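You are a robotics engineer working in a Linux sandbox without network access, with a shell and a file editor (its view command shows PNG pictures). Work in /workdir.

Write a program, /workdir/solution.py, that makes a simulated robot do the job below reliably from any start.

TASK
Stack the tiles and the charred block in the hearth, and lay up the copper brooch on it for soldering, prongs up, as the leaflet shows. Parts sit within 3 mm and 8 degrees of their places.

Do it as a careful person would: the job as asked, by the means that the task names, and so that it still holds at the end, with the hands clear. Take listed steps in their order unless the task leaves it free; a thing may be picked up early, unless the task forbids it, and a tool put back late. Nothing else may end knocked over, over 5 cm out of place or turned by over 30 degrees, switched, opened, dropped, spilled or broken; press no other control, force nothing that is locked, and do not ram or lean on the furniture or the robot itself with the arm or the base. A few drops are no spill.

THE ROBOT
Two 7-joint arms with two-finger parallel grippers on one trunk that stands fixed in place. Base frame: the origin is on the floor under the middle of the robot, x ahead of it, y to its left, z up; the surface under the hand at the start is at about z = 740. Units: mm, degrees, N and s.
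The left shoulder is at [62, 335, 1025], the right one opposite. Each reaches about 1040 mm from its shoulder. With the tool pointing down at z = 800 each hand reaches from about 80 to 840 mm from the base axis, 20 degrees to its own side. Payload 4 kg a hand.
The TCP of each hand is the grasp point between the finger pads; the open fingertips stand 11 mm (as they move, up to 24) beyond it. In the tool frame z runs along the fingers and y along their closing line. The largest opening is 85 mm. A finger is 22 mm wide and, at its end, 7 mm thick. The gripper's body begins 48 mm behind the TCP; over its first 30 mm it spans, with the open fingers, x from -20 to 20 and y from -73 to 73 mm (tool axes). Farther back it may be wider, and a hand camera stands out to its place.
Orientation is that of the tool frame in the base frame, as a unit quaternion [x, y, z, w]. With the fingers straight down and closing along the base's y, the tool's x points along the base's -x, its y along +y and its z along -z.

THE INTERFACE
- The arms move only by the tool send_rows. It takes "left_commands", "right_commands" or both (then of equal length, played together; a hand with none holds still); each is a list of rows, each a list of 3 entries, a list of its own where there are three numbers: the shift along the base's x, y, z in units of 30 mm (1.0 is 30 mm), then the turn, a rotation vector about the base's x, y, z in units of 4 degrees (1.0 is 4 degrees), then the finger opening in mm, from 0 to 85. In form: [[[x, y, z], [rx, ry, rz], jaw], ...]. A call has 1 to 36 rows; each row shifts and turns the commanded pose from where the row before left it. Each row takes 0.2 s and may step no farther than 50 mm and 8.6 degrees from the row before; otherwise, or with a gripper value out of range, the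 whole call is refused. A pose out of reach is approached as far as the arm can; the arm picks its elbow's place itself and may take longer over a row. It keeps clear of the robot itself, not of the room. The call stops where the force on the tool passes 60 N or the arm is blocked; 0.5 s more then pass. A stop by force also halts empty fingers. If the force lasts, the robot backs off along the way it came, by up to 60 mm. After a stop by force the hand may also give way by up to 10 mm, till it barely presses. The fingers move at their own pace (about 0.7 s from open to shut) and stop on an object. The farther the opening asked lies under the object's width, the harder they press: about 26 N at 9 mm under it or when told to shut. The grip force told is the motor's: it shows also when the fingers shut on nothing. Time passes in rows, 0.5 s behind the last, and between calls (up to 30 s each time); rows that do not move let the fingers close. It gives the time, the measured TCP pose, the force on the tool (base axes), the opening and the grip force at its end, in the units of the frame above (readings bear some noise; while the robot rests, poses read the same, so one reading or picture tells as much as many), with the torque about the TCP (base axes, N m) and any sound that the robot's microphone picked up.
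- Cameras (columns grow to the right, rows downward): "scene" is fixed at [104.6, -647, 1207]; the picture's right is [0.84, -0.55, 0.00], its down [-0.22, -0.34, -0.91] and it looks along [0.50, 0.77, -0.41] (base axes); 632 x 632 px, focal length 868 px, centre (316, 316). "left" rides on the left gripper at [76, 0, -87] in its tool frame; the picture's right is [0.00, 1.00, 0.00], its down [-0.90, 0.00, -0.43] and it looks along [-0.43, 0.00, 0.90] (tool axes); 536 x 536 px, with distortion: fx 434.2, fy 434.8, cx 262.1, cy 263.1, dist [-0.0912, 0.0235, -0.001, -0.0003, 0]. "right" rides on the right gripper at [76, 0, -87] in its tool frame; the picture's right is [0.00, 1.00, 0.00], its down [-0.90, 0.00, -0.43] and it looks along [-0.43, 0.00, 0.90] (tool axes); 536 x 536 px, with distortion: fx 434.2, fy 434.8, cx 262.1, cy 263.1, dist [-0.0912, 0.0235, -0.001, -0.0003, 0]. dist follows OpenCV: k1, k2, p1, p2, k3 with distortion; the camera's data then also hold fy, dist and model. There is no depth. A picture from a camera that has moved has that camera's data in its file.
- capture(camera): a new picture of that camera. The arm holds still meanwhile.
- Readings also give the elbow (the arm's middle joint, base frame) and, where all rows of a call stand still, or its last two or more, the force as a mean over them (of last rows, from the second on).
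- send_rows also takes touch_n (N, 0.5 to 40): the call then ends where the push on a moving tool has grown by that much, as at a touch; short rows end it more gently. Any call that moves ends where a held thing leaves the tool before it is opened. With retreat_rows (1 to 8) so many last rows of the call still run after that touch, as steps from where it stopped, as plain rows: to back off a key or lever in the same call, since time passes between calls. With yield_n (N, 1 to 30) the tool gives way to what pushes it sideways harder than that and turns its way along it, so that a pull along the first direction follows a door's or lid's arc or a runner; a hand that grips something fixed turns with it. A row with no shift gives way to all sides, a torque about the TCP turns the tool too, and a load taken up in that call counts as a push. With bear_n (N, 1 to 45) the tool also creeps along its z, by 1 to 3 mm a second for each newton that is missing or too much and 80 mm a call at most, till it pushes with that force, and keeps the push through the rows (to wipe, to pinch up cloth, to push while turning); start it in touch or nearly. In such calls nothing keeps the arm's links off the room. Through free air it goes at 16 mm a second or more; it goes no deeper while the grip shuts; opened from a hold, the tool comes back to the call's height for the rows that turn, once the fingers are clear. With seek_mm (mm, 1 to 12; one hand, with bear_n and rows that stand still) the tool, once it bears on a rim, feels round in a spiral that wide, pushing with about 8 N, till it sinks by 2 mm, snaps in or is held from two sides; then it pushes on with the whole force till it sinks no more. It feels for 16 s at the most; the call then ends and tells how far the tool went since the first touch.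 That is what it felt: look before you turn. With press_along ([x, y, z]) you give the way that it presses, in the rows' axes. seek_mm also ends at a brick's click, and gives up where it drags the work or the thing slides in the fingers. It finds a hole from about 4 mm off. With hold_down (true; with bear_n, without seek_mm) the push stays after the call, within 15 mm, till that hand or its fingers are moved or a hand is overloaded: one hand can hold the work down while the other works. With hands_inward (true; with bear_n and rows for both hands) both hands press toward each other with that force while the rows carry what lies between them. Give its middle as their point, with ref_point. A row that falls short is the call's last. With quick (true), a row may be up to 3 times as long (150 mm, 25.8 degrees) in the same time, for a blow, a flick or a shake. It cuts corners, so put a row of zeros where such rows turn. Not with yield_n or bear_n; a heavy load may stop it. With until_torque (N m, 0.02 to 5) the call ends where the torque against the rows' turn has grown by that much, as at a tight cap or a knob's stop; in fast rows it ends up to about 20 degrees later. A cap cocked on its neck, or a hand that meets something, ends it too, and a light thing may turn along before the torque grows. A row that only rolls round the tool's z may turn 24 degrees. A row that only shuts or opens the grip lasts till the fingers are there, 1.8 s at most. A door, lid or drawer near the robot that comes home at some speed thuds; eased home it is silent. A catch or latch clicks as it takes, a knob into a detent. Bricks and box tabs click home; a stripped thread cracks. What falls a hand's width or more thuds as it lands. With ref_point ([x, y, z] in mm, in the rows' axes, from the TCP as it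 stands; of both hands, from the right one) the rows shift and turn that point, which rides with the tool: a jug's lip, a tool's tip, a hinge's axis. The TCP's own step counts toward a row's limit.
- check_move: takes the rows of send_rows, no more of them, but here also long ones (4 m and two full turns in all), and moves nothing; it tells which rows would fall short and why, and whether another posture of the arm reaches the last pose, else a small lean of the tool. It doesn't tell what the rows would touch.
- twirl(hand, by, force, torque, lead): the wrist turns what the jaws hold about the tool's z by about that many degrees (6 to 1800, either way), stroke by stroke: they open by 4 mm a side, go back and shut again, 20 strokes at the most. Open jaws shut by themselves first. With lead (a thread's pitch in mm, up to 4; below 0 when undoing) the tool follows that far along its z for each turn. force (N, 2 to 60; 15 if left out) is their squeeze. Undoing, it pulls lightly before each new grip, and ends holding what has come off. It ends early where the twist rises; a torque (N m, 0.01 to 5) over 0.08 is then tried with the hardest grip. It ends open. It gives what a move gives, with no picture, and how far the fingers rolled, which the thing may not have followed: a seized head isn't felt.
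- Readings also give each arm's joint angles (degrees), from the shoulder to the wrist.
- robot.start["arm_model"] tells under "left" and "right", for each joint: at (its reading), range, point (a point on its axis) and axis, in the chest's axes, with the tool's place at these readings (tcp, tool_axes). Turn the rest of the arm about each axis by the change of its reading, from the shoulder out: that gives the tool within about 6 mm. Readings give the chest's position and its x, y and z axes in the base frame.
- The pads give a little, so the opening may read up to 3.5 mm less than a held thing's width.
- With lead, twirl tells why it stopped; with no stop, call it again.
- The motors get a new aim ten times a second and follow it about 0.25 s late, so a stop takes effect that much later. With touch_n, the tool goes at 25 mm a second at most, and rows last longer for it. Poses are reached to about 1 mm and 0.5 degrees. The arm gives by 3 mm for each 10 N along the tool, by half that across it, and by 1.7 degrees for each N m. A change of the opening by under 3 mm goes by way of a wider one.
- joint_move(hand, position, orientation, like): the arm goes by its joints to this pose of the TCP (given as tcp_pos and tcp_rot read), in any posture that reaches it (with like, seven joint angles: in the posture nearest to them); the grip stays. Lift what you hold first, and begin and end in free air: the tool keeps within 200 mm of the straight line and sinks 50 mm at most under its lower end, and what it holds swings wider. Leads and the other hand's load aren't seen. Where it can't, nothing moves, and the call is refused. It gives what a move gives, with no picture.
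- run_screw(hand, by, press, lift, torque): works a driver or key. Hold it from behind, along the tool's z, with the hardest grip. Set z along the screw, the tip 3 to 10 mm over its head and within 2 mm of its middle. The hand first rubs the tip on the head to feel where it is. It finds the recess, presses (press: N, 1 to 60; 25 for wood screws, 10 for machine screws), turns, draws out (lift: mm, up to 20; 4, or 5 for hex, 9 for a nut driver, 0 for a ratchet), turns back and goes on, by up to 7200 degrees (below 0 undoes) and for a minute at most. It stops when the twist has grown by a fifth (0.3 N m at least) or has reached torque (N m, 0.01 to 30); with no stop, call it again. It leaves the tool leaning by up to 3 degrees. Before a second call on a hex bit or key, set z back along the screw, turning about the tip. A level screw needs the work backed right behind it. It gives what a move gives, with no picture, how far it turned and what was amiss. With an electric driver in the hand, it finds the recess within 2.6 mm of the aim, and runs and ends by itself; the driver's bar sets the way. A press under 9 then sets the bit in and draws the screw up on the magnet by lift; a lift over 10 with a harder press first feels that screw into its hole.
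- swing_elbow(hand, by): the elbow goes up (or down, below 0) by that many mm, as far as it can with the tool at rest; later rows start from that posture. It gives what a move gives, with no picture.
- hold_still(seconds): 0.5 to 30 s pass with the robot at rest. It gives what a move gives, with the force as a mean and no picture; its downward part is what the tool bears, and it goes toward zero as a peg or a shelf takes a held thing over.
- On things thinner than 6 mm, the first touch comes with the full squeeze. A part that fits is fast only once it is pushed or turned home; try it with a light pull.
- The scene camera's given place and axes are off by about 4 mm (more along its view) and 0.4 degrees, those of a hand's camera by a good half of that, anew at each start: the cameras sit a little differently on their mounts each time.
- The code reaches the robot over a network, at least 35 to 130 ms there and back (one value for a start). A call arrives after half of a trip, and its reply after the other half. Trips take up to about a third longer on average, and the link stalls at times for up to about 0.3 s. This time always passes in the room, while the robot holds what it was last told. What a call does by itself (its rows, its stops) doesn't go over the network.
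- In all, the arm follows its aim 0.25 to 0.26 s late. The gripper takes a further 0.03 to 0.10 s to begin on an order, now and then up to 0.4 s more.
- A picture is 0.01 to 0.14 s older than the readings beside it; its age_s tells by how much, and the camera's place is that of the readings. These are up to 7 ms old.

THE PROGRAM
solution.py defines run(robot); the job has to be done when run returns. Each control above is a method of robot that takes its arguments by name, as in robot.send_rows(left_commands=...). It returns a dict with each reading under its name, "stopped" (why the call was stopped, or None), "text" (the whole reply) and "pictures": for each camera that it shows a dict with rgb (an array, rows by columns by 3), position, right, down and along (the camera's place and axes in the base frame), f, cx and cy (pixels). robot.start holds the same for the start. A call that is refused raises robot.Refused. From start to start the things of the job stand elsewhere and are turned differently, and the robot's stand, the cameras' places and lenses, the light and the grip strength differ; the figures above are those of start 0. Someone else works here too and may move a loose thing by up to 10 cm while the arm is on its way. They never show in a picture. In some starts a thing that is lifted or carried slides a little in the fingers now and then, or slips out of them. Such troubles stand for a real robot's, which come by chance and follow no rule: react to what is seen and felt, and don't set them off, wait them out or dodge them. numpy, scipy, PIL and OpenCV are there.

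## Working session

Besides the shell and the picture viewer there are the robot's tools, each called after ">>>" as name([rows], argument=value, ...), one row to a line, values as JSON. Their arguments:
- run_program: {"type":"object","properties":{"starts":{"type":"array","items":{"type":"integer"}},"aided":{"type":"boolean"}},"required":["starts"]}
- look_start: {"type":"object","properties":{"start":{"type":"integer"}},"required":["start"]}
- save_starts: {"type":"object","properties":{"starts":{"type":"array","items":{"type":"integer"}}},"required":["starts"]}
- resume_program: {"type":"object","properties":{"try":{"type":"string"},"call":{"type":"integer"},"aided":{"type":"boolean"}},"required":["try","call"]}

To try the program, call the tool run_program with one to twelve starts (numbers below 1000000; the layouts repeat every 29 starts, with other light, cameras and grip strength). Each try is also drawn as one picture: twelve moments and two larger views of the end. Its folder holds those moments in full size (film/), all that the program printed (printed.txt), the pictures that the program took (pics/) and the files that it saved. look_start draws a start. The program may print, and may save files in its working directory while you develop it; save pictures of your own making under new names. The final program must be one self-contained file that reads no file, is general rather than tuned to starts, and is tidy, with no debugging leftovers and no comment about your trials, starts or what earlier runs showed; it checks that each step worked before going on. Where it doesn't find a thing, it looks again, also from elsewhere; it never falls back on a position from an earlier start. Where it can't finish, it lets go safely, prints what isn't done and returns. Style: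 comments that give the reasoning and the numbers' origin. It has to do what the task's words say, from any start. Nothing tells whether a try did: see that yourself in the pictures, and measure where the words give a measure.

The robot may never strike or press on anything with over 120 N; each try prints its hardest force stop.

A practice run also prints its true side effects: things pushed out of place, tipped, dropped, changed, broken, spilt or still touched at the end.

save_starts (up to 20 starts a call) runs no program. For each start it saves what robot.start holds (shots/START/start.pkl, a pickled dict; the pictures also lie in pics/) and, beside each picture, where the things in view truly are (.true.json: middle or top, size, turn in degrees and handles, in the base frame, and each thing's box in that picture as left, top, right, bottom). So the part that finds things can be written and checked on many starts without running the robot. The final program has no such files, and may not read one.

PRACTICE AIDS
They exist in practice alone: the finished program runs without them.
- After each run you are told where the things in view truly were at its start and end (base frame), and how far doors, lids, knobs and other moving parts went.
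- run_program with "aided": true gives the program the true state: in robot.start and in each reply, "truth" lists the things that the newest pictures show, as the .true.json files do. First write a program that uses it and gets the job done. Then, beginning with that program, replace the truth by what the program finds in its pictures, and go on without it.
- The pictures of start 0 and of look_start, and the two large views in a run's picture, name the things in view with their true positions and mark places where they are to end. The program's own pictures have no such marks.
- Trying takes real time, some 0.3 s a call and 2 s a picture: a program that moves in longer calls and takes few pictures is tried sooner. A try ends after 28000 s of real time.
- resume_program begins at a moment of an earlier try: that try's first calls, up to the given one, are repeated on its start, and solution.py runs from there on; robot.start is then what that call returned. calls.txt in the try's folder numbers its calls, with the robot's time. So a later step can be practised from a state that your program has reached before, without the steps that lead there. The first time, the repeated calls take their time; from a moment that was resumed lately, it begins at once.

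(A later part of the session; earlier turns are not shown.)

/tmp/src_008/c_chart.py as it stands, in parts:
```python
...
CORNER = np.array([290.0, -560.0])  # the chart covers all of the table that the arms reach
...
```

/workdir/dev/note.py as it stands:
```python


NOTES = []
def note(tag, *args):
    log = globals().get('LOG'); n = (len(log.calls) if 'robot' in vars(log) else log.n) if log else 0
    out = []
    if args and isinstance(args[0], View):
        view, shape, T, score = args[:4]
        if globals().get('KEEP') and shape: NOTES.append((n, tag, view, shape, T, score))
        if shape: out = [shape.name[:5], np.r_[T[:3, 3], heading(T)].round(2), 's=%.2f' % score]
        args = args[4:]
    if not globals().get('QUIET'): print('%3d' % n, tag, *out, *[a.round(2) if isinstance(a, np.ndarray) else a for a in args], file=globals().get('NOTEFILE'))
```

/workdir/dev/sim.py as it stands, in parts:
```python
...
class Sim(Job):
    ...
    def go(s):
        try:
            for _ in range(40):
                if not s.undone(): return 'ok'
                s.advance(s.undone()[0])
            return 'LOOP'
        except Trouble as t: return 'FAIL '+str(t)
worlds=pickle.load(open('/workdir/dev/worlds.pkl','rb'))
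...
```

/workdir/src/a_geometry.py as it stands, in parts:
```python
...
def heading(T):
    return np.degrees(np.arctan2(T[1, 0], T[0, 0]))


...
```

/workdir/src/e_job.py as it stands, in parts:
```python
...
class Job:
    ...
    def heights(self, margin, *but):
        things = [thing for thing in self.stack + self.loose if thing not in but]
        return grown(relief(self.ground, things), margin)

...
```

```bash
cd /workdir; sed -n 330,610p src/e_job.py; cat dev/suffix.py dev/sim.py dev/lib.py
```

```text
    def ways(self, part, holds, skews=(0,), turns=None):
        """The ways to pick the part with one of these holds, the easiest first."""
        shape, found = part.shape, []
        near, wide = self.heights(3, part), self.heights(10, part)
        for turn, hold, skew in itertools.product(
                turns or range(0, 360, shape.period), holds, skews):
            T = part.T @ pose(yaw=turn + skew) @ hold
            arms = [arm for arm in self.arms if arm.reaches(T) and arm.reaches(shifted(T, z=35))]
            if not arms:
                continue
            points = apply(T, hand_points(round(opening(shape, skew))))
            if skew:  # the fingers turn the part into line as they close
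                points = np.vstack([points, apply(part.T @ pose(z=1, yaw=skew), shape.rims[:, :3])])
            if clearance(points, near) > 0:
                cost = 12 * tilt(T @ DOWN) + 20 * abs(skew) + 300 * (clearance(points, wide) < 0)
                found += [Way(cost + 0.3 * self.effort(arm, T), arm, turn, hold, skew)
                          for arm in arms]
        return sorted(found, key=lambda way: way.cost)

    def seats(self, arm, shape, grip):
        """The free seats that the arm reaches with this grip, as poses on their parent."""
        fitting, ground = FITTINGS[shape], grown(self.ground, 8)
        parent, found = self.placed(fitting.parent)[0], []
        for seat in fitting.seats:
            T = parent.T @ seat @ inv(grip)
            if (all(apart(parent.T @ seat, thing.T) > 10 for thing in self.placed(shape))
                    and arm.reaches(T) and arm.reaches(shifted(T, z=35))
                    and clearance(apply(T, hand_points(round(fitting.width))), ground) > 5):
                found.append(seat)
        return sorted(found, key=lambda seat: self.effort(arm, parent.T @ seat @ inv(grip)))

    def ferries(self, part):
        """The ways to pick a far part: a leaning hand reaches farther, if need be askew to it."""
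        holds = [grasp(part.shape, pitch) for pitch in range(-50, 56, 5)]
        return self.ways(part, holds) or self.ways(
            part, holds, (-10, 10, -20, 20, -28, 28) if part.shape in (TILE, BLOCK) else ())

    def spot(self, arm, attitude):
        """A free place for the held part, from which a hand can take it straight to its seat."""
        part, hearth = arm.held, self.stack[0].T
        builders = [other for other in self.arms for pitch in SLIGHT
                    if self.seats(other, part.shape, inv(grasp(part.shape, pitch)))]
        near = self.heights(10, part)
        room = CELL * cv2.distanceTransform((near == 0).astype(np.uint8), cv2.DIST_L2, 5)
        free = (room > norm(part.shape.half) + 15) & (GRID[..., 0] > 390)
        hand = apply(inv(arm.grip), hand_points(round(opening(part.shape))))
        low = apply(attitude, np.vstack([hand, part.shape.rims[:, :3]]))[:, 2].min()
        for xy in sorted(GRID[::8, ::8][free[::8, ::8]], key=lambda xy: (
                norm(xy - part.T[:2, 3]) + 1.2 * norm(xy - hearth[:2, 3]))):
            if not any(norm(other.stretch(pose(*xy, TABLE + 70) @ DOWN)) < REACH - 15
                       for other in builders or self.arms):
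                continue
            for turn in sorted(range(-180, 180, 20), key=abs):
                place = pose(*xy, self.table - low, heading(part.T @ inv(attitude)) + turn) @ attitude
                T = place @ inv(arm.grip)
                if (arm.reaches(T) and arm.reaches(shifted(T, z=40))
                        and clearance(apply(shifted(place, z=2), hand), near) > 0):
                    return place
        raise Trouble(f"there is no room to set the {part.shape.name} down")

    # ------------------------------------------------------------------ handling

    def pick(self, part, way):
        arm, shape, fitting = way.arm, part.shape, FITTINGS[part.shape]
        part.T = part.T @ pose(yaw=way.turn)  # it looks the same so, and lies as the hold wants
        hold = pose(yaw=way.skew) @ way.hold
        note('PICK', shape.name, arm.name, part.T[:2, 3], way.turn, 'lean %.0f' % tilt(part.T @ hold @ DOWN), way.skew)
        arm.jaw = opening(shape, way.skew)
        for _ in range(3):
            self.travel(arm, shifted(part.T @ hold, z=shape.height + 6))
            if not self.remeasure(arm.look(), part, 5, sliding(part.T), (-2, -1, 0, 1, 2), CLEAR):
                raise Trouble(f"the {shape.name} is no longer where it was")
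            goal = part.T @ hold
            stopped = arm.move(shifted(goal, z=shape.height), goal, step=2, touch_n=2)
            note('at depth', offset(goal, arm.tool), bool(stopped))
            if not stopped:
                break
            if arm.tool[2, 3] < goal[2, 3] + 1.5:  # the fingertips met what the part rests on
                arm.move(shifted(arm.tool, z=1.2))
                break
        else:
            raise Trouble(f"the fingers touch something on their way down to the {shape.name}")
        arm.set_jaw(fitting.width - 9)
        note('closed', arm.width, arm.reading[arm.name + '_grip_force'], arm.reading[arm.name + '_contact_force'])
        # The pads give, so that the opening reads up to 3.5 mm less than the part's width.
        if not -4.5 < arm.width - fitting.width < 2:
            raise Trouble(f"the fingers shut to {arm.width:.1f} mm on the {shape.name}")
        view = arm.look()
        # The pads have centred the part between them and turned it into line.
        aimed = arm.tool @ inv(way.hold)
        part.T = nudged(aimed, offset(aimed, part.T) * (1, 0, 1, 0, 1, 0))
        spread = np.maximum(0.6 * sliding(part.T), 0.25)
        if not self.remeasure(view, part, 4 + abs(way.skew) / 3, spread, (-1, 0, 1)):
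            raise Trouble(f"the {shape.name} does not show between the fingers")
        arm.held, arm.grip = part, inv(arm.tool) @ part.T

    def check_grip(self, arm, view):
        """Measures the held part anew; tells whether it has stayed put between the pads."""
        part, others = arm.held, self.others(arm.held)
        expected = part.T = arm.tool @ arm.grip
        guesses = [expected @ pose(pitch=pitch) for pitch in range(-12, 13, 3)]
        score, T = 0, expected
        for _, T in view.scan(part.shape, guesses, 5, others, axes=expected[:3, 1:3].T)[:1]:
            score, T, _ = view.fit(part.shape, T, (0.3, 0.3, 0.5, 0.5, 3, 1), others, expected)
        note('grip', view, part.shape, T, score, offset(expected, T), arm.width)
        if score < DIM:
            return False
        part.T, arm.grip = T, inv(arm.tool) @ T
        # A slide along the camera's line of sight does not show, so a part that slid is set down.
        return norm(offset(expected, T) / (1, 1, 1, 3, 3, 3)) < 2

    def lower(self, arm, place, beyond):
        """Lowers the held part onto the place till it touches; gives how high above it that is."""
        above = (arm.tool @ arm.grip)[2, 3] - place[2, 3]
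        goal = place @ inv(arm.grip)
        # Rows of 0.6 mm keep the push to a few N in the 0.25 s that a stop takes.
        stopped = arm.move(shifted(goal, z=above - 1.2), shifted(goal, z=-beyond),
                           step=0.6, touch_n=1.5)
        note('lowered', offset(place, arm.tool @ arm.grip), arm.reading[arm.name + '_contact_force'], stopped and stopped[:16])
        if not arm.holds():
            raise Trouble(f"the {arm.held.shape.name} slipped from the fingers")
        return (arm.tool @ arm.grip)[2, 3] - place[2, 3]

    def let_go(self, arm, jaw):
        part = arm.held
        part.T = arm.tool @ arm.grip
        arm.set_jaw(jaw)
        arm.held = None
        arm.move(shifted(arm.tool, z=4), shifted(arm.tool, z=part.shape.height + 12), step=8)

    def set_down(self, arm, attitude=np.eye(4)):
        """Puts the held part on the table, where it will be measured anew."""
        part = arm.held
        part.T = arm.tool @ arm.grip
        place = self.spot(arm, attitude)
        note('SET DOWN', place[:3, 3])
        self.travel(arm, shifted(place, z=38) @ inv(arm.grip))
        self.check_grip(arm, arm.look())
        arm.move(shifted(place, z=10) @ inv(arm.grip), step=4, touch_n=2)
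        self.lower(arm, place, beyond=8)
        self.let_go(arm, opening(part.shape))
        part.T = pose(*middle(part)[:2], self.table, heading(part.T))
        part.shape, part.measured = None if part.shape in SETTINGS else part.shape, False
        self.identify(arm.look(), part)

    def seat(self, arm, seat):
        """Brings the held part into the seat and leaves it there."""
        part, fitting = arm.held, FITTINGS[arm.held.shape]
        parent = self.placed(fitting.parent)[0]
        note('SEAT', part.shape.name, arm.name)
        self.travel(arm, shifted(parent.T @ seat, z=fitting.rim + 24) @ inv(arm.grip))
        for _ in range(3):
            place, aim = self.line_up(arm, parent, seat)
            if self.lower(arm, aim, beyond=2.5) < fitting.rim / 2 - 0.2:
                break
            arm.move(shifted(arm.tool, z=3.5), step=2)
        else:
            raise Trouble(f"the {part.shape.name} did not go into its seat")
        self.let_go(arm, fitting.width + 2 * fitting.gap)
        self.loose.remove(part)
        self.stack.append(part)
        part.T = place
        self.remeasure(arm.look(), part, 2, (1, 1, 0.3, 0.3, 0.3, 2))

    def line_up(self, arm, parent, seat):
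        """Steers the held part to just over the seat's rim; gives the seat and where to aim."""
        part, fitting = arm.held, FITTINGS[arm.held.shape]
        for look in itertools.count():
            view = arm.look()
            if not self.check_grip(arm, view):
                raise Trouble(f"the {part.shape.name} has moved in the fingers")
            if not self.remeasure(view, parent, 2, (1.5, 1.5, 0.3, 0.15, 0.15, 1)):
                raise Trouble(f"the {parent.shape.name} does not show")
            place = parent.T @ seat
            miss = offset(place, part.T)
            note('miss', miss)
            # The arm overshoots small corrections, so only 0.6 of each is asked for.
            aim = nudged(place, np.clip(0.4 * miss, -0.4, 0.4) * (1, 1, 0, 1, 1, 1))
            if look == 4 or (miss[2] < fitting.rim + 7 and norm(miss[:2]) < fitting.play):
                return place, aim
            # It also ignores steps under 0.7 mm, so each correction comes with one in height.
            height = fitting.rim + (2.5 if miss[2] > fitting.rim + 3.3 else 4)
            arm.move(shifted(aim, z=height) @ inv(arm.grip), step=3, touch_n=2)

    def stand_up(self, part):
        """Turns a fallen setting by 75 degrees about the closing line; it tips the rest itself."""
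        shape, choices = part.shape, {}
        reserve = middle(part)[2] - apply(part.T, shape.rims[:, :3])[:, 2].min() - 1.8
        for turn, lean in itertools.product(range(0, 360, 90), (-35, -28, 40, 45, 50)):
            T = part.T @ pose(yaw=turn)
            frame = pose(*middle(part), np.degrees(np.arctan2(-T[0, 1], T[1, 1])))
            attitude = pose(pitch=-75 * np.sign(lean)) @ inv(frame) @ T
            rise = abs(attitude[2, 2]) if shape is TUBE else attitude[2, 2] - T[2, 2]
            if abs(T[2, 1]) > 0.2 or rise < 0.5:
                continue
            # The part's middle lies 1.5 mm within the pads' end, as far from their lower corner
            # as the table allows: then their other corner hangs least low after the turn.
            angle = np.radians(lean)
            inward = min(PAD, (reserve - 1.5 * np.cos(angle)) / abs(np.sin(angle)))
            hold = inv(T) @ frame @ pose(pitch=lean) @ DOWN @ pose(
                np.sign(lean) * (PAD - inward), 0, 1.5 - fingertip(FITTINGS[shape].width))
            for way in self.ways(part, [hold], turns=[turn]):
                choices[way.cost - 15 * lean] = way, attitude
        if choices:
            way, attitude = choices[min(choices)]
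            self.pick(part, way)
            self.set_down(way.arm, attitude)
        return bool(choices)

    def handle(self, part):
        """Takes the part to its seat, or else to where that can be done; tells if it could."""
        if tilt(part.T) > 30:
            return self.stand_up(part)
        shape = part.shape
        for way in self.ways(part, [grasp(shape, pitch) for pitch in SLIGHT]):
            for seat in self.seats(way.arm, shape, inv(way.hold)):
                self.pick(part, way)
                self.seat(way.arm, seat)
                return True
        for way in self.ferries(part):
            self.pick(part, way)
            self.set_down(way.arm)
            return True
        return False

    def advance(self, shape):
        """One move toward the next step of the leaflet."""
        found = False
        for part in self.find(shape):
            found = True
            if self.handle(part):
                return
        raise Trouble(f"neither hand can get at the {shape.name}" if found else
                      f"no {shape.name} was found")

    def recover(self):
        """Leaves nothing in the fingers and lifts the hand clear."""
        arm = self.busy
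        if arm is None:
            return
        if arm.holds():
            with contextlib.suppress(Trouble):
                self.set_down(arm)
        arm.held = None
        arm.set_jaw(max(arm.jaw, arm.width + 6))
        arm.move(shifted(arm.tool, z=50), step=15)

    def work(self):
        failures, charted = 0, False
        while self.undone() and failures < 5:
            try:
                if not charted:
                    self.survey()
                    charted = True
                if not self.stack:
                    raise Trouble("the hearth was not found")
                if not self.stack[0].measured:
                    self.calibrate()
                steps = self.undone()
                for _ in range(8):
                    self.advance(steps[0])
                    if self.undone() != steps:
                        break
                else:
                    raise Trouble(f"the {steps[0].name} cannot be brought to its seat")
                failures = 0
            except Trouble as trouble:
                note('TROUBLE', str(trouble))
                print(f"Looking again, since {trouble}.")
                failures, charted = failures + 1, False
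                self.recover()
        if self.busy:
            self.park(self.busy)
        print("Not done:", ", ".join(shape.name for shape in self.undone()) or "nothing")


def run(robot):
    Job(robot).work()


# ======================= development only: log every call =======================
import pickle as _pickle, time as _time, traceback as _tb
np.set_printoptions(suppress=True, precision=2, linewidth=200)
_run = run
class _Log:
    def __init__(s, robot):
        s.robot, s.start, s.Refused, s.calls = robot, robot.start, robot.Refused, []
    def __getattr__(s, name):
        def call(**kw):
            r = getattr(s.robot, name)(**kw)
            d = dict(r)
            if d.get('pictures'):
                d['pictures'] = {c: dict(p, rgb=cv2.imencode('.png', p['rgb'])[1]) for c, p in d['pictures'].items()}
            s.calls.append((name, kw, d))
            return r
        return call
def run(robot):
    global LOG, NOTEFILE
    NOTEFILE = open('notes.txt', 'w', buffering=1)
    LOG = _Log(robot); t = _time.process_time()
    try:
        _run(LOG)
    except Exception:
        print(_tb.format_exc())
    print('calls', len(LOG.calls), 'pictures', sum(c[0] == 'capture' for c in LOG.calls), 'cpu', round(_time.process_time() - t))
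    _pickle.dump((robot.start, LOG.calls), open('log.pkl', 'wb'))
exec(open('/workdir/dev/lib.py').read())
QUIET=True
SH={s.name:s for s in(TILE,BLOCK,PLATE,TUBE,SMALL,LARGE)}
class Fake:
    class Refused(Exception): pass
    start=shot(0)
def ground(w):
    hx,hy=w['h']; x,y=GRID[...,0],GRID[...,1]
    lo,hi=w['span']; 
    if hi-lo<400: lo,hi=(hi-420,hi) if lo-hy>-150 else (lo,lo+420)
    leaf=((x>w['foot'])&(y>lo)&(y<hi))|((x>hx+178)&(y<hy-485))
    h=1.6*CELL*np.cumsum(grown(leaf,4),axis=0)
    for jy in(365,-360): h=np.maximum(h,55*(np.hypot(x-hx-300,y-hy-jy)<36))
    h=np.maximum(h,12*((x>hx-115)&(x<hx+150)&(y<hy-385)&(y>hy-540)))
    h=np.maximum(h,55*((x>hx-130)&(x<hx+120)&(y<hy-560)))
    return h.astype(np.float32)
class Sim(Job):
    def __init__(s,w):
        Job.__init__(s,Fake()); s.w=w; s.log=[]; s.worst=0; s.high=0
        s.ground=ground(w); s.arms[0].wall=w['h'][1]+578
        s.stack=[Thing(HEARTH,pose(*w['h'],740,90),True)]; s.loose=[Thing(SH[n],T.copy(),True) for n,T in w['things']]
        for a in s.arms:
            a.reading=dict(a.reading); a.move=lambda *p,a=a,**k:s.mv(a,p)
    def mv(s,a,poses):
        for T in poses: s.worst=max(s.worst,norm(a.stretch(T))); s.high=max(s.high,T[2,3]-740 if a.held else 0)
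        T=poses[-1]; a.reading[a.name+'_tcp_pos']=T[:3,3]; a.reading[a.name+'_tcp_rot']=Rotation.from_matrix(T[:3,:3]).as_quat(); a.reading[a.name+'_width']=max(a.jaw,FITTINGS[a.held.shape].width if a.held else 0)
    def pick(s,part,way):
        a=way.arm
        if not any(s.viewpoints(b,middle(part),160 if part.shape in SETTINGS+(PLATE,) else 230) for b in s.arms): s.log.append('NOVIEW')
        part.T=part.T@pose(yaw=way.turn); hold=pose(yaw=way.skew)@way.hold; a.jaw=opening(part.shape,way.skew)
        s.travel(a,shifted(part.T@hold,z=part.shape.height+6)); a.held=part; a.jaw=FITTINGS[part.shape].width-9; a.move(part.T@hold); a.grip=inv(hold); s.way=way; s.lean=tilt(a.tool@DOWN)
    def seat(s,a,seat):
        part=a.held; f=FITTINGS[part.shape]; T=s.placed(f.parent)[0].T@seat
        s.travel(a,shifted(T,z=f.rim+24)@inv(a.grip)); part.T=T; a.held=None; s.loose.remove(part); s.stack.append(part)
        s.log.append(part.shape.name[:2]+a.name[0].upper()+('%.0f'%s.lean if s.lean>1 else ''))
    def set_down(s,a,attitude=np.eye(4),**k):
        part=a.held; part.T=a.tool@a.grip; place=s.spot(a,attitude,**k); s.travel(a,shifted(place,z=38)@inv(a.grip)); part.T=pose(*place[:2,3],740,heading(place)); a.held=None
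        s.log.append('(%s%s%.0f%s)'%(part.shape.name[:2],a.name[0].upper(),s.lean,'s%d'%s.way.skew if s.way.skew else ''))
    def go(s):
        try:
            for _ in range(40):
                if not s.undone(): return 'ok'
                s.advance(s.undone()[0])
            return 'LOOP'
        except Trouble as t: return 'FAIL '+str(t)
worlds=pickle.load(open('/workdir/dev/worlds.pkl','rb'))
if __name__=='__main__':
    for i in map(int,sys.argv[1:]):
        t=time.time(); s=Sim(worlds[i]); r=s.go(); print(i,r,' '.join(s.log),'| %.0f %.0f %.0fs'%(s.worst,s.high,time.time()-t),flush=True)
import sys, os, glob, json, pickle, time
sys.path.insert(0,'/workdir/dev')
from mont import mont
for _f in sorted(glob.glob('/workdir/src/[a-z]_*.py')): exec(compile(open(_f).read(),_f,'exec'))
np.set_printoptions(suppress=True,precision=2,linewidth=220)
def shot(i): return pickle.load(open(f'/workdir/shots/{i}/start.pkl','rb'))
def truth(i):
    out={}
    for c in('scene','left','right'):
        for t in json.load(open(f'/workdir/shots/{i}/pics/000_{c}.true.json'))['things']: out[(t['name'],tuple(t['centre']))]=t
    return list(out.values())
def overlay(v,items,size=400,others=(),pad=14,col=(255,255,0)):
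    uv=np.vstack([v.edges(s,T,others)[1] for s,T in items])
    im=v.rgb.astype(np.uint8)[:,:,::-1]
    if len(uv)==0: return cv2.resize(im,(size,size))
    c=(uv.min(0)+uv.max(0))/2; h=min((uv.max(0)-uv.min(0)).max()/2+pad,290); k=size/2/h
    M=np.array([[k,0,size/2-k*c[0]],[0,k,size/2-k*c[1]]]); im=cv2.warpAffine(im,M,(size,size),flags=cv2.INTER_CUBIC)
    for p in (uv-c)*k+size/2: cv2.circle(im,(int(p[0]*16),int(p[1]*16)),12,col,-1,cv2.LINE_AA,4)
    return im
def loadlog(run):
    f=glob.glob(f'/workdir/runs/{run}/log.pkl')[0]
    start,calls=pickle.load(open(f,'rb')); return start,calls
def unpack(d):
    d=dict(d)
    if d.get('pictures'): d['pictures']={c:dict(p,rgb=cv2.imdecode(p['rgb'],1)) for c,p in d['pictures'].items()}
    return d
class End(BaseException): pass
class Replay:
    class Refused(Exception): pass
    def __init__(s,run): s.start,s.calls=loadlog(run); s.n=0
    def __getattr__(s,name):
        def call(**kw):
            if s.n>=len(s.calls) or s.calls[s.n][0]!=name: raise End(f'call {s.n}: {name} vs {s.calls[s.n][0] if s.n<len(s.calls) else None}')
            s.n+=1; return unpack(s.calls[s.n-1][2])
        return call
def allviews(run):
    r=Replay(run); arms={h:Arm(r,h) for h in('left','right')}; out=[]
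    while r.n<len(r.calls):
        name,kw,d=r.calls[r.n]
        if name=='capture': v=arms[kw['camera']].look(); v.arm=kw['camera']; v.call=r.n; out.append(v)
        else:
            r.n+=1
            if 'left_tcp_pos' in d:
                for a in arms.values(): a.reading=d
    return out
def mosaic(views):
    pts=np.dstack([GRID,np.full(GRID.shape[:2],TABLE+3)]); best=np.full(GRID.shape[:2],1e9); im=np.zeros(GRID.shape[:2]+(3,),np.uint8)
    for v in views:
        d=np.where(grown(v.shows(pts.reshape(-1,3)).reshape(best.shape),-4),norm(pts-v.T[:3,3],axis=2),2e9); k=d<best
        im[k]=sample(cv2.GaussianBlur(v.rgb,(0,0),.7),v.project(pts))[k][:,::-1]; best=np.minimum(best,d)
    return im
def drawchart(views,found,heights):
    im=mosaic(views); h=heights>0
    im[h]=im[h]*.6+.4*cv2.applyColorMap(np.clip(heights+30,0,255).astype(np.uint8),cv2.COLORMAP_TURBO)[h]
    for t in found:
        m=footprint(t.shape or TUBE,t.T,GRID,0 if t.shape else 8); im[m&~grown(m,-2)]=(0,255,0) if t.shape else (255,0,255)
    return im[::-1,::-1].copy()
exec(open('/workdir/dev/note.py').read())
def replay(runname,quiet=False):
    global LOG,KEEP,QUIET
    LOG=Replay(runname); KEEP=True; QUIET=quiet; NOTES.clear(); job=Job(LOG)
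    try: job.work()
    except End as e: print('END',e)
    return job
```

View /workdir/start0/pics/000_scene.png

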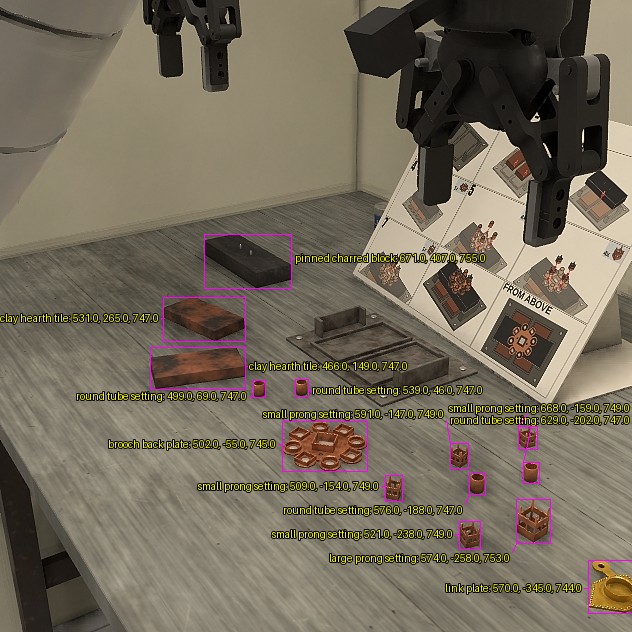

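```bash
cd /workdir; python dev/sim.py $(seq 0 28)
```

```text
0 ok tiL tiL blL baL tuL tuL tuL5 tuR5 smR smR smR10 smR15 laR5 | 719 113 1s
1 LOOP (tiL40s20) tiL tiL (blL20s20) blL baL tuL tuR15 tuL tuL5 smL15 smL smL15 (smR0) (smR0) (smR0) (smR0) (smR0) (smR0) (smR0) (smR0) (smR0) (smR0) (smR0) (smR0) (smR0) (smR0) (smR0) (smR0) (smR0) (smR0) (smR0) (smR0) (smR0) (smR0) (smR0) (smR0) (smR0) (smR0) (smR0) | 721 105 4s
2 FAIL neither hand can get at the small prong setting tiL tiL blL baL tuL5 tuL10 tuL tuR10 smR10 smR10 smL | 721 105 1s
3 ok tiL tiL blL baL15 tuL tuR tuR5 tuL smL smL5 smL smR15 laR5 | 717 113 1s
4 ok tiL tiL blL baL tuL tuL tuR tuR10 smL smL smL smR laR5 | 719 113 1s
5 ok tiL tiL blL baR15 (tuR20) tuR tuR tuR (tuR0) tuL smL smL smR smR5 laR | 718 112 1s
6 ok tiL tiL blL baR tuL tuL tuL5 tuL smL5 smL smL smR5 laR | 722 112 1s
7 ok tiL tiL blL baR tuR5 tuR tuR tuR5 smL smL smR smR laR | 721 112 1s
8 FAIL neither hand can get at the tube setting tiL tiL blL5 baR15 tuL10 tuL tuL | 720 105 0s
9 ok tiL tiL blL baR tuR5 tuR tuR tuR smR smR smR smR laR | 720 112 1s
10 ok tiL tiL blL baR tuR10 tuR tuR tuR smR smL smR smR laR5 | 719 113 1s
11 ok tiL tiL blL baR tuR tuR tuR tuR smR smR smR smR10 laR10 | 713 114 1s
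12 ok tiL tiL blL baR tuR tuR tuR tuR smR10 smR smR smR laR | 720 112 1s
13 ok tiL tiL blL5 baL tuL5 tuL5 tuL tuL smL smL5 smL5 smL10 laL5 | 722 113 1s
14 ok tiL tiL blL baR tuR tuR15 tuR tuL smL10 smL smL smR laR | 718 112 1s
15 ok tiL tiL blL baL tuL tuL tuL10 tuR5 smR5 smR smR10 smR15 laR5 | 722 113 1s
16 ok tiL tiL blL baR tuR tuR5 tuR tuR smR smR smR smR10 laL10 | 720 114 1s
17 ok tiL tiL blL baR tuR tuR tuR10 tuL smL smL smR (smR20) smR5 laR | 718 112 1s
18 FAIL neither hand can get at the back plate tiL tiL blL | 607 78 0s
19 ok (tiL30s10) tiL tiL blL baR tuR tuR tuR tuR smR smR smR smR laR | 722 112 1s
20 ok tiL tiL blL baR tuR tuR tuR5 tuR5 smL smL10 smL smR laR | 720 112 1s
21 ok tiL tiL blL baR5 tuL tuL tuL tuR10 smR smR smR5 smR15 laR5 | 715 113 1s
22 ok tiL tiL blL baL15 tuL tuL tuL tuR5 smL smL smL (smR20) smR laR5 | 721 113 1s
23 ok tiL tiL blL baL10 tuL tuL tuL5 tuR smR15 smR smR15 smR laR | 722 112 1s
24 ok tiL tiL blL baL5 tuL tuR tuR tuR smL smL15 smL smR laR | 714 112 1s
25 ok tiL5 tiL blL baL10 tuL tuL tuL tuL smL smL smR smR laR | 720 112 1s
26 ok tiL tiL blL baR10 tuL tuL tuL tuL smL smR5 smR smR laR | 720 112 1s
27 ok tiL tiL blL baR tuR5 tuR tuR tuL smL smL15 smL smL laR | 719 112 1s
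28 ok tiL tiL blL baR tuR tuR tuR10 (tuR0) tuL (smL25) smL15 smL smL smL laR10 | 718 114 1s
```

```bash
cd /workdir; cat dev/mkworlds.py | head -50; cat > dev/drawsim.py <<'E'
import sys; sys.argv=sys.argv[:]
exec(open('/workdir/dev/sim.py').read().split("if __name__")[0])
def draw(s):
    h=s.heights(0.1); im=cv2.applyColorMap(np.clip(h*3+ (h>0)*40,0,255).astype(np.uint8),cv2.COLORMAP_TURBO)
    im=cv2.resize(im,None,fx=2,fy=2,interpolation=cv2.INTER_NEAREST)[::-1,::-1].copy()
    H,W=im.shape[:2]
    for t in s.loose:
        u,v=W-(t.T[1,3]-CORNER[1]),H-(t.T[0,3]-CORNER[0])
        cv2.putText(im,'%s %d,%d/%d'%(t.shape.name[:2],*t.T[:2,3],heading(t.T)),(int(u)+10,int(v)),0,0.45,(255,255,255),1,cv2.LINE_AA)
    return im[40:-60,200:-100]
if __name__=='__main__':
    ims=[]
    for i in map(int,sys.argv[1:]):
        s=Sim(worlds[i]); s.go(); im=draw(s).copy(); cv2.putText(im,str(i),(10,30),0,1,(255,255,255),2); ims.append(im); print(i,worlds[i]['h'],worlds[i]['foot'],worlds[i]['span'])
    while len(ims)%2: ims.append(ims[0]*0)
    cv2.imwrite('/workdir/view/sim.png',cv2.resize(np.vstack([np.hstack(ims[k:k+2]) for k in range(0,len(ims),2)]),None,fx=.7,fy=.7,interpolation=cv2.INTER_AREA))
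E
python dev/drawsim.py 1 2 8 18
```

```text
exec(open('/workdir/dev/lib.py').read())
class R: pass
H=pickle.load(open('dev/hearths.pkl','rb')); worlds=[]; ims=[]
KIND={'clay hearth tile':(TILE,90),'pinned charred block':(BLOCK,0),'brooch back plate':(PLATE,0),'round tube setting':(TUBE,0),'small prong setting':(SMALL,0),'large prong setting':(LARGE,0)}
for i in range(29):
    r=R(); r.start=shot(i); vs=[]
    for h in('left','right'):
        a=Arm(r,h); p=r.start['pictures'][h]
        vs.append(View(p,camera_pose(p),Thing(Shape('f',finger_solids(85),30),a.tool)))
    tr=truth(i); link=[t['centre'] for t in tr if t['name']=='link plate']
    link=[t for t in tr if t['name']=='link plate' and abs(t['yaw']+96)<2]
    hx,hy=(link[0]['centre'][0]+90,link[0]['centre'][1]+415) if link else (10+50*round((H[i][0,3]-10)/50),20+50*round((H[i][1,3]-25)/50))
    things=[(KIND[t['name']][0].name,pose(*t['centre'][:2],740,t['yaw']+KIND[t['name']][1])) for t in tr if t['name'] in KIND]
    seen,masks=zip(*(colours(v,[]) for v in vs))
    card=(sum(s&m['card'] for s,m in zip(seen,masks))/np.maximum(sum(seen),1))>.65
    # leaflet = widest run; foot line from the visible part
    foot=np.where(card.any(0),GRID[:,0,0][card.argmax(0)],np.nan); y=GRID[0,:,1]
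    k=np.isfinite(foot)&(abs(y-hy-10)<150); fx=np.nanpercentile(foot[k],30) if k.any() else hx+185
    k=np.isfinite(foot)&(abs(foot-fx)<25)&(y>hy-330)&(y<hy+400)
    worlds.append(dict(h=(hx,hy),things=things,foot=fx,span=(y[k].min(),y[k].max()) if k.any() else None))
    print(i,(hx,hy),len(things),'foot',fx-hx,np.array(worlds[-1]['span'])-hy if k.any() else None)
pickle.dump(worlds,open('dev/worlds.pkl','wb'))
1 (710.0, 70.0) 896.0 (np.float64(-138.0), np.float64(282.0))
2 (660.0, 120.0) 820.0 (np.float64(-80.0), np.float64(338.0))
8 (660.0, 120.0) 820.0 (np.float64(-126.0), np.float64(292.0))
18 (610.0, 170.0) 778.0 (np.float64(112.0), np.float64(434.0))
```

View /workdir/view/sim.png

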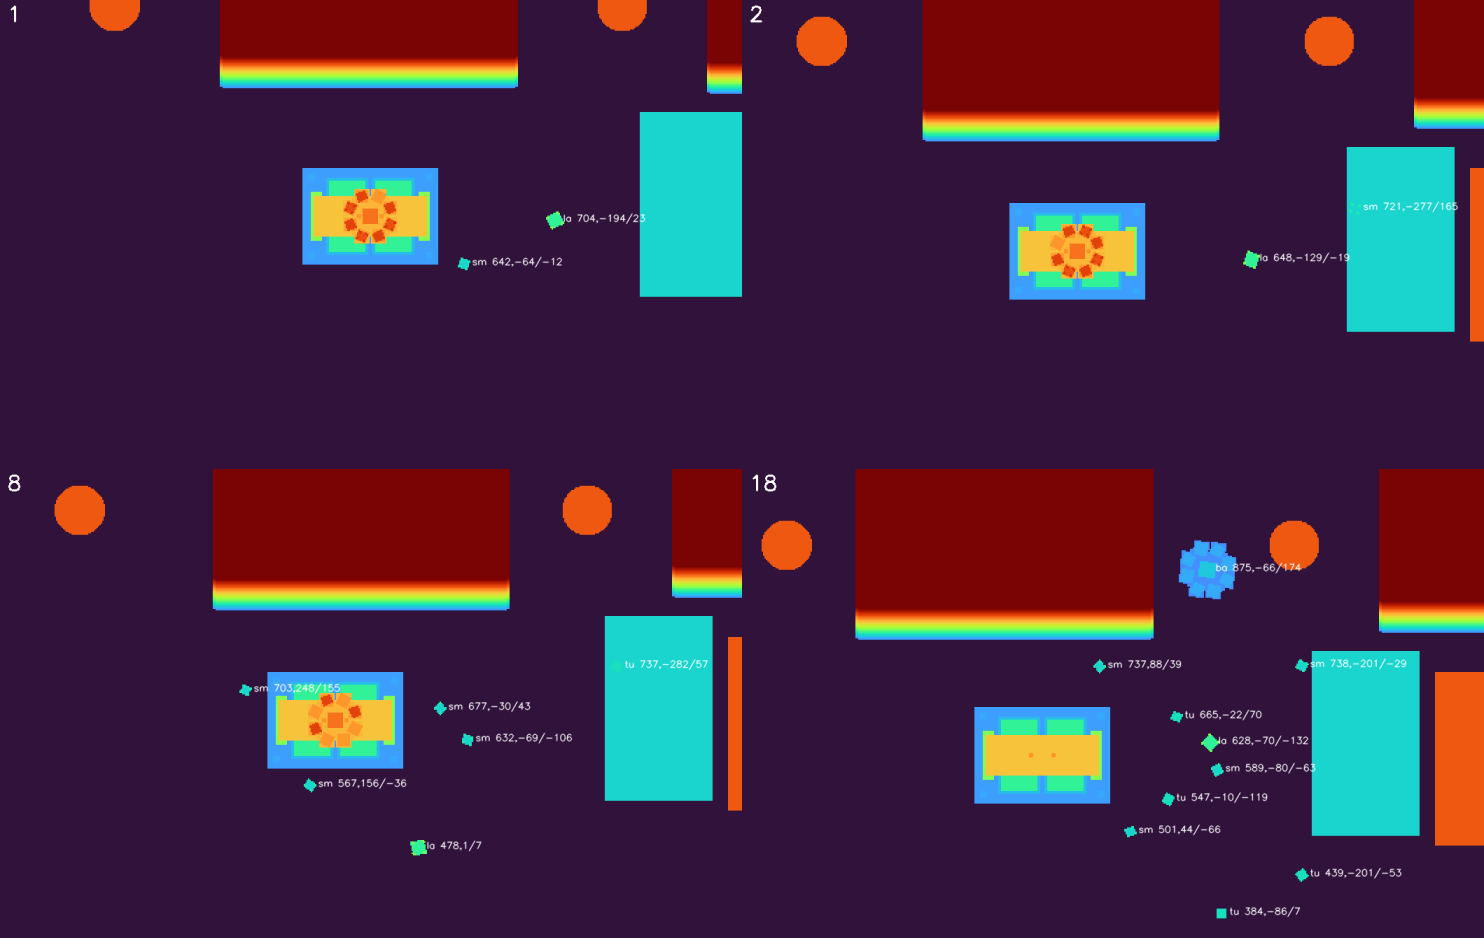

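```bash
cd /workdir; grep -n -A60 "PICK large" runs/009_start0/notes.txt | grep -v "remeasure\|identify" | cut -c1-190 | head -70
```

```text
256:332 PICK large prong setting right [ 574.12 -257.69] 270 lean 5 0
258-336 at depth [ 0.38  0.7   0.7   0.06 -0.27  0.21] False
259-337 closed 18.1 22.8 [0.4, 0.4, 0.4]
261-338 SEAT large prong setting right
262-340 grip large [661.83  69.09 818.22 -89.79] s=0.85 [ 0.14  0.1  -0.01  0.34 -0.68 -0.02] 18.1
264-340 miss [ 1.24  0.61 33.08  0.18 -0.78  0.11]
265-342 grip large [661.35  70.49 795.28 -89.73] s=0.85 [ 0.01  0.06 -0.09  0.23  0.26  0.05] 18.1
267-342 miss [-0.15  0.21 10.01  0.2   0.16  0.11]
268-343 lowered [-0.2   0.52  6.31  0.12  0.1   0.07] [0.1, 0.4, 0.2] stopped in row 1
269-345 grip large [661.72  70.54 794.43 -89.76] s=0.82 [ 0.03  0.01 -0.01  0.07 -0.2  -0.01] 18.1
271-345 miss [-0.1   0.59  9.24  0.3   0.01  0.11]
272-346 lowered [ 0.04  0.26  6.04  0.15  0.   -0.5 ] [-0.2, 0.4, 0.7] stopped in row 1
273-348 grip large [661.58  70.54 794.82 -90.29] s=0.82 [ 0.    0.02 -0.01  0.04  0.09 -0.04] 18.1
275-348 miss [ 0.05  0.43  9.58  0.34  0.1  -0.42]
276-349 lowered [-0.12 -0.23  5.57 -0.5  -0.18  0.35] [-1.0, 0.4, 0.1] stopped in row 1
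277-350 TROUBLE the large prong setting did not go into its seat
278-350 SET DOWN [546.    64.   740.44]
279-352 grip large [545.78  63.91 778.28 -89.86] s=1.00 [ 0.1  -0.09 -0.06 -0.27 -0.37 -0.01] 18.1
280-354 lowered [ 0.27  0.37 -0.73 -0.09  0.04  0.22] [0.0, 0.5, 0.3] stopped in row 2
282-375 elbow left [298.9, 430.5, 1353.2]
283-376 elbow now [286.7, 364.3, 1378.1] [-7.3, 33.2, -14.6, 59.1, 8.0, 88.3, 139.6]
284-379 survey [('?', 547, 64)]
286:381 PICK large prong setting left [546.03  63.94] 0 lean 0 0
288-384 at depth [-0.17 -0.49 -0.    0.09  0.02 -0.48] False
289-385 closed 18.1 21.2 [-0.9, 0.0, 0.3]
291-386 SEAT large prong setting left
292-389 grip large [661.82  70.75 816.41  89.73] s=0.83 [ 0.02 -0.01 -0.03 -0.3  -0.05  0.13] 18.1
294-389 miss [ 0.13 -0.29 31.14 -0.29 -0.03 -0.52]
295-391 grip large [662.8   70.85 796.19  90.31] s=0.85 [ 0.05  0.01 -0.04  0.22 -0.03  0.11] 18.1
297-391 miss [ 0.21 -1.12 11.1  -0.09 -0.07  0.02]
298-393 grip large [662.34  69.83 797.42  90.48] s=0.84 [ 0.03 -0.02 -0.05  0.04  0.03  0.17] 18.1
300-393 miss [-0.73 -0.49 12.31 -0.07 -0.02  0.19]
301-395 grip large [661.81  71.78 794.98  90.23] s=0.78 [ 0.09  0.02 -0.11 -0.04 -0.1  -0.25] 18.1
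303-395 miss [ 0.97 -0.38  9.99 -0.12 -0.1  -0.07]
304-397 grip large [660.97  70.82 797.18  90.55] s=0.86 [ 0.06 -0.07 -0.06  0.   -0.    0.34] 18.1
306-397 miss [-0.04  0.65 12.2  -0.11 -0.14  0.32]
307-398 lowered [-0.18 -1.04  6.59  0.34  0.32  0.27] [0.2, 0.1, 0.5] stopped in row 1
308-400 grip large [661.59  70.33 795.05  90.25] s=0.86 [ 0.    0.07  0.01 -0.   -0.01 -0.3 ] 18.1
310-400 miss [-0.33 -0.16  9.93  0.18  0.26 -0.03]
311-401 lowered [ 0.26 -0.45  5.63 -0.3  -0.25 -0.02] [-0.3, 0.6, -0.9] stopped in row 1
312-403 grip large [662.08  70.59 794.9   90.21] s=0.85 [ 0.01 -0.01  0.04  0.   -0.1  -0.04] 18.1
314-403 miss [ 0.19 -0.32  9.75 -0.16 -0.21  0.01]
315-404 lowered [ 0.42  0.42 -0.55 -0.09 -0.13  0.01] [0.3, 0.1, 0.3] stopped in row 2
```

```bash
cd /workdir; grep  "SEAT\|lowered\|miss\|TROUBLE" runs/009_start13/notes.txt | awk '/miss/{m=$0;next} /lowered/{print m; print; next} {print}' | cut -c1-150; grep -h elbow runs/009*/notes.txt | head
```

```text
 62 SEAT tile left
 68 miss [ 1.11 -0.16  7.53 -0.04  0.55 -0.07]
 69 lowered [-0.79 -0.72  0.83 -0.26  0.1  -0.04] [0.0, -0.1, -0.8] stopped in row 1
 80 SEAT tile left
 86 miss [-1.   -0.14  5.47  0.2  -0.08  0.11]
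 87 lowered [-0.23 -0.4  -0.83 -0.45  0.41  0.06] [0.2, -0.6, -0.1] stopped in row 1
 96 TROUBLE no block was found
124 TROUBLE the left hand was stopped in row 6 (left hand): the arm was blocked (forearm on something outside)
151 TROUBLE the block is no longer where it was
 86 miss [-1.   -0.14  5.47  0.2  -0.08  0.11]
186 lowered [-1.06 -0.67  1.43  0.04  0.02 -0.11] [0.6, -0.1, -0.2] stopped in row 1
194 SEAT block left
198 miss [-0.19 -0.65  9.23 -0.58  0.41  0.21]
199 lowered [-0.08  0.06  0.33 -0.03 -0.24  0.2 ] [-1.2, 0.4, -0.1] stopped in row 1
211 SEAT back plate left
218 miss [ 0.49  0.49 12.06  0.05  0.05 -0.21]
219 lowered [ 0.29 -0.03  0.16  0.03  0.03 -0.13] [-0.6, -0.3, -0.3] stopped in row 2
232 SEAT tube setting left
240 miss [ 0.55  0.06  7.12  0.08 -0.3  -0.01]
241 lowered [ 0.22 -0.12 -1.08  0.05 -0.18 -0.01] [-1.0, 0.8, 0.7] stopped in row 1
253 SEAT tube setting left
257 miss [ 0.2   0.29  7.03  0.12 -0.55 -0.18]
258 lowered [ 0.36 -0.16 -1.27  0.32  0.32 -0.12] [-0.6, 0.8, 0.2] stopped in row 1
269 SEAT tube setting left
276 miss [-0.   -0.35  8.92  0.32  1.13  0.18]
277 lowered [-0.48  0.4  -1.97  0.19 -0.09  0.11] [-0.2, -0.9, 0.3] stopped in row 2
297 SEAT tube setting left
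307 miss [ 0.01  0.14  6.15 -0.02  0.99 -0.29]
308 lowered [ 0.01 -0.71 -0.94 -0.15 -0.04  0.23] [0.2, -0.7, -0.1] stopped in row 1
317 SEAT small prong setting left
323 miss [ 0.38 -0.39  6.39  0.19 -4.93 -0.25]
324 lowered [-0.53  0.21  2.54  0.03  0.01 -0.03] [-0.4, 0.5, -0.4] stopped in row 1
326 miss [ 0.43  0.34  6.42  0.05 -0.12  0.21]
327 lowered [-0.62  0.49  2.22  0.03 -0.07  0.13] [0.8, 0.0, 0.1] stopped in row 1
333 miss [-0.13  0.36  8.19 -0.23 -0.27  0.62]
334 lowered [-0.11 -0.25  2.9  -0.14 -0.17 -0.1 ] [-0.2, 0.0, 0.6] stopped in row 1
335 TROUBLE the small prong setting did not go into its seat
333 miss [-0.13  0.36  8.19 -0.23 -0.27  0.62]
339 lowered [-0.3   1.31  0.07  0.07 -0.06  0.22] [0.2, 0.0, -0.5] stopped in row 1
371 SEAT small prong setting left
381 miss [-0.75 -0.12  7.64 -0.25 -0.2  -0.49]
382 lowered [ 0.22  0.71 -1.16 -0.24 -0.06  0.19] [0.3, 0.1, -0.7] stopped in row 1
395 SEAT small prong setting left
401 miss [ 0.31  0.03  7.59  0.38 -0.33 -0.23]
402 lowered [ 0.16 -0.26 -1.01 -0.24 -0.17 -0.12] [-0.4, -0.6, 0.5] None
415 SEAT small prong setting left
421 miss [-0.13 -0.25  7.75 -0.13 -0.03  0.26]
422 lowered [-0.6   0.22  2.95  0.02 -0.08  0.16] [-0.5, 0.6, 0.9] stopped in row 1
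430 miss [ 0.03 -0.58  7.81  0.03 -0.06 -0.12]
431 lowered [ 0.8  -0.67  3.31  0.02 -0.04 -0.07] [-0.3, -0.2, 0.7] stopped in row 1
433 miss [-0.23 -0.39  7.3   0.2  -0.99 -0.05]
434 lowered [ 0.63 -0.24 -0.92 -0.33 -0.02 -0.04] [-0.7, 0.0, 0.7] stopped in row 1
448 SEAT small prong setting left
452 miss [ 0.58  0.09  6.26 -0.16  0.91 -0.38]
453 lowered [-1.25  0.36  2.56 -0.01  0.68 -0.24] [0.4, -0.6, -0.1] stopped in row 9
459 miss [ 0.19  0.29  5.73 -0.57 -0.56  0.78]
460 lowered [ 0.08 -0.05 -1.43 -0.25  0.16 -0.12] [0.1, -0.4, -0.1] stopped in row 1
469 SEAT large prong setting left
473 miss [ 0.16 -0.38  8.72  0.38 -0.43 -0.2 ]
474 lowered [-0.9  -0.01  6.53 -0.09  0.07 -0.11] [0.2, 0.0, 0.4] stopped in row 8
480 miss [ 0.32 -0.06 10.44 -0.01  0.19 -0.14]
481 lowered [-0.04  0.66 -1.77  0.07 -0.29 -0.09] [-0.7, -0.3, 0.3] stopped in row 2
 14 elbow right [317.5, -461.2, 1331.4]
 15 elbow now [286.1, -373.9, 1378.7] [-9.0, 33.7, -17.4, 59.0, 9.1, 88.5, 139.0]
 43 elbow left [345.2, 482.4, 1296.7]
 44 elbow now [339.9, 400.7, 1332.8] [-13.1, 43.4, -20.2, 104.2, -66.4, 25.7, 101.1]
 45 elbow left [329.9, 556.2, 1254.0]
 46 elbow now [340.3, 431.0, 1320.3] [-18.4, 45.8, -16.5, 110.9, -89.9, 38.5, 150.2]
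375 elbow left [298.9, 430.5, 1353.2]
376 elbow now [286.7, 364.3, 1378.1] [-7.3, 33.2, -14.6, 59.1, 8.0, 88.3, 139.6]
  5 elbow left [295.5, 419.4, 1363.9]
  6 elbow now [284.6, 377.6, 1378.7] [-10.3, 33.6, -20.3, 59.6, 11.0, 88.3, 138.0]
```

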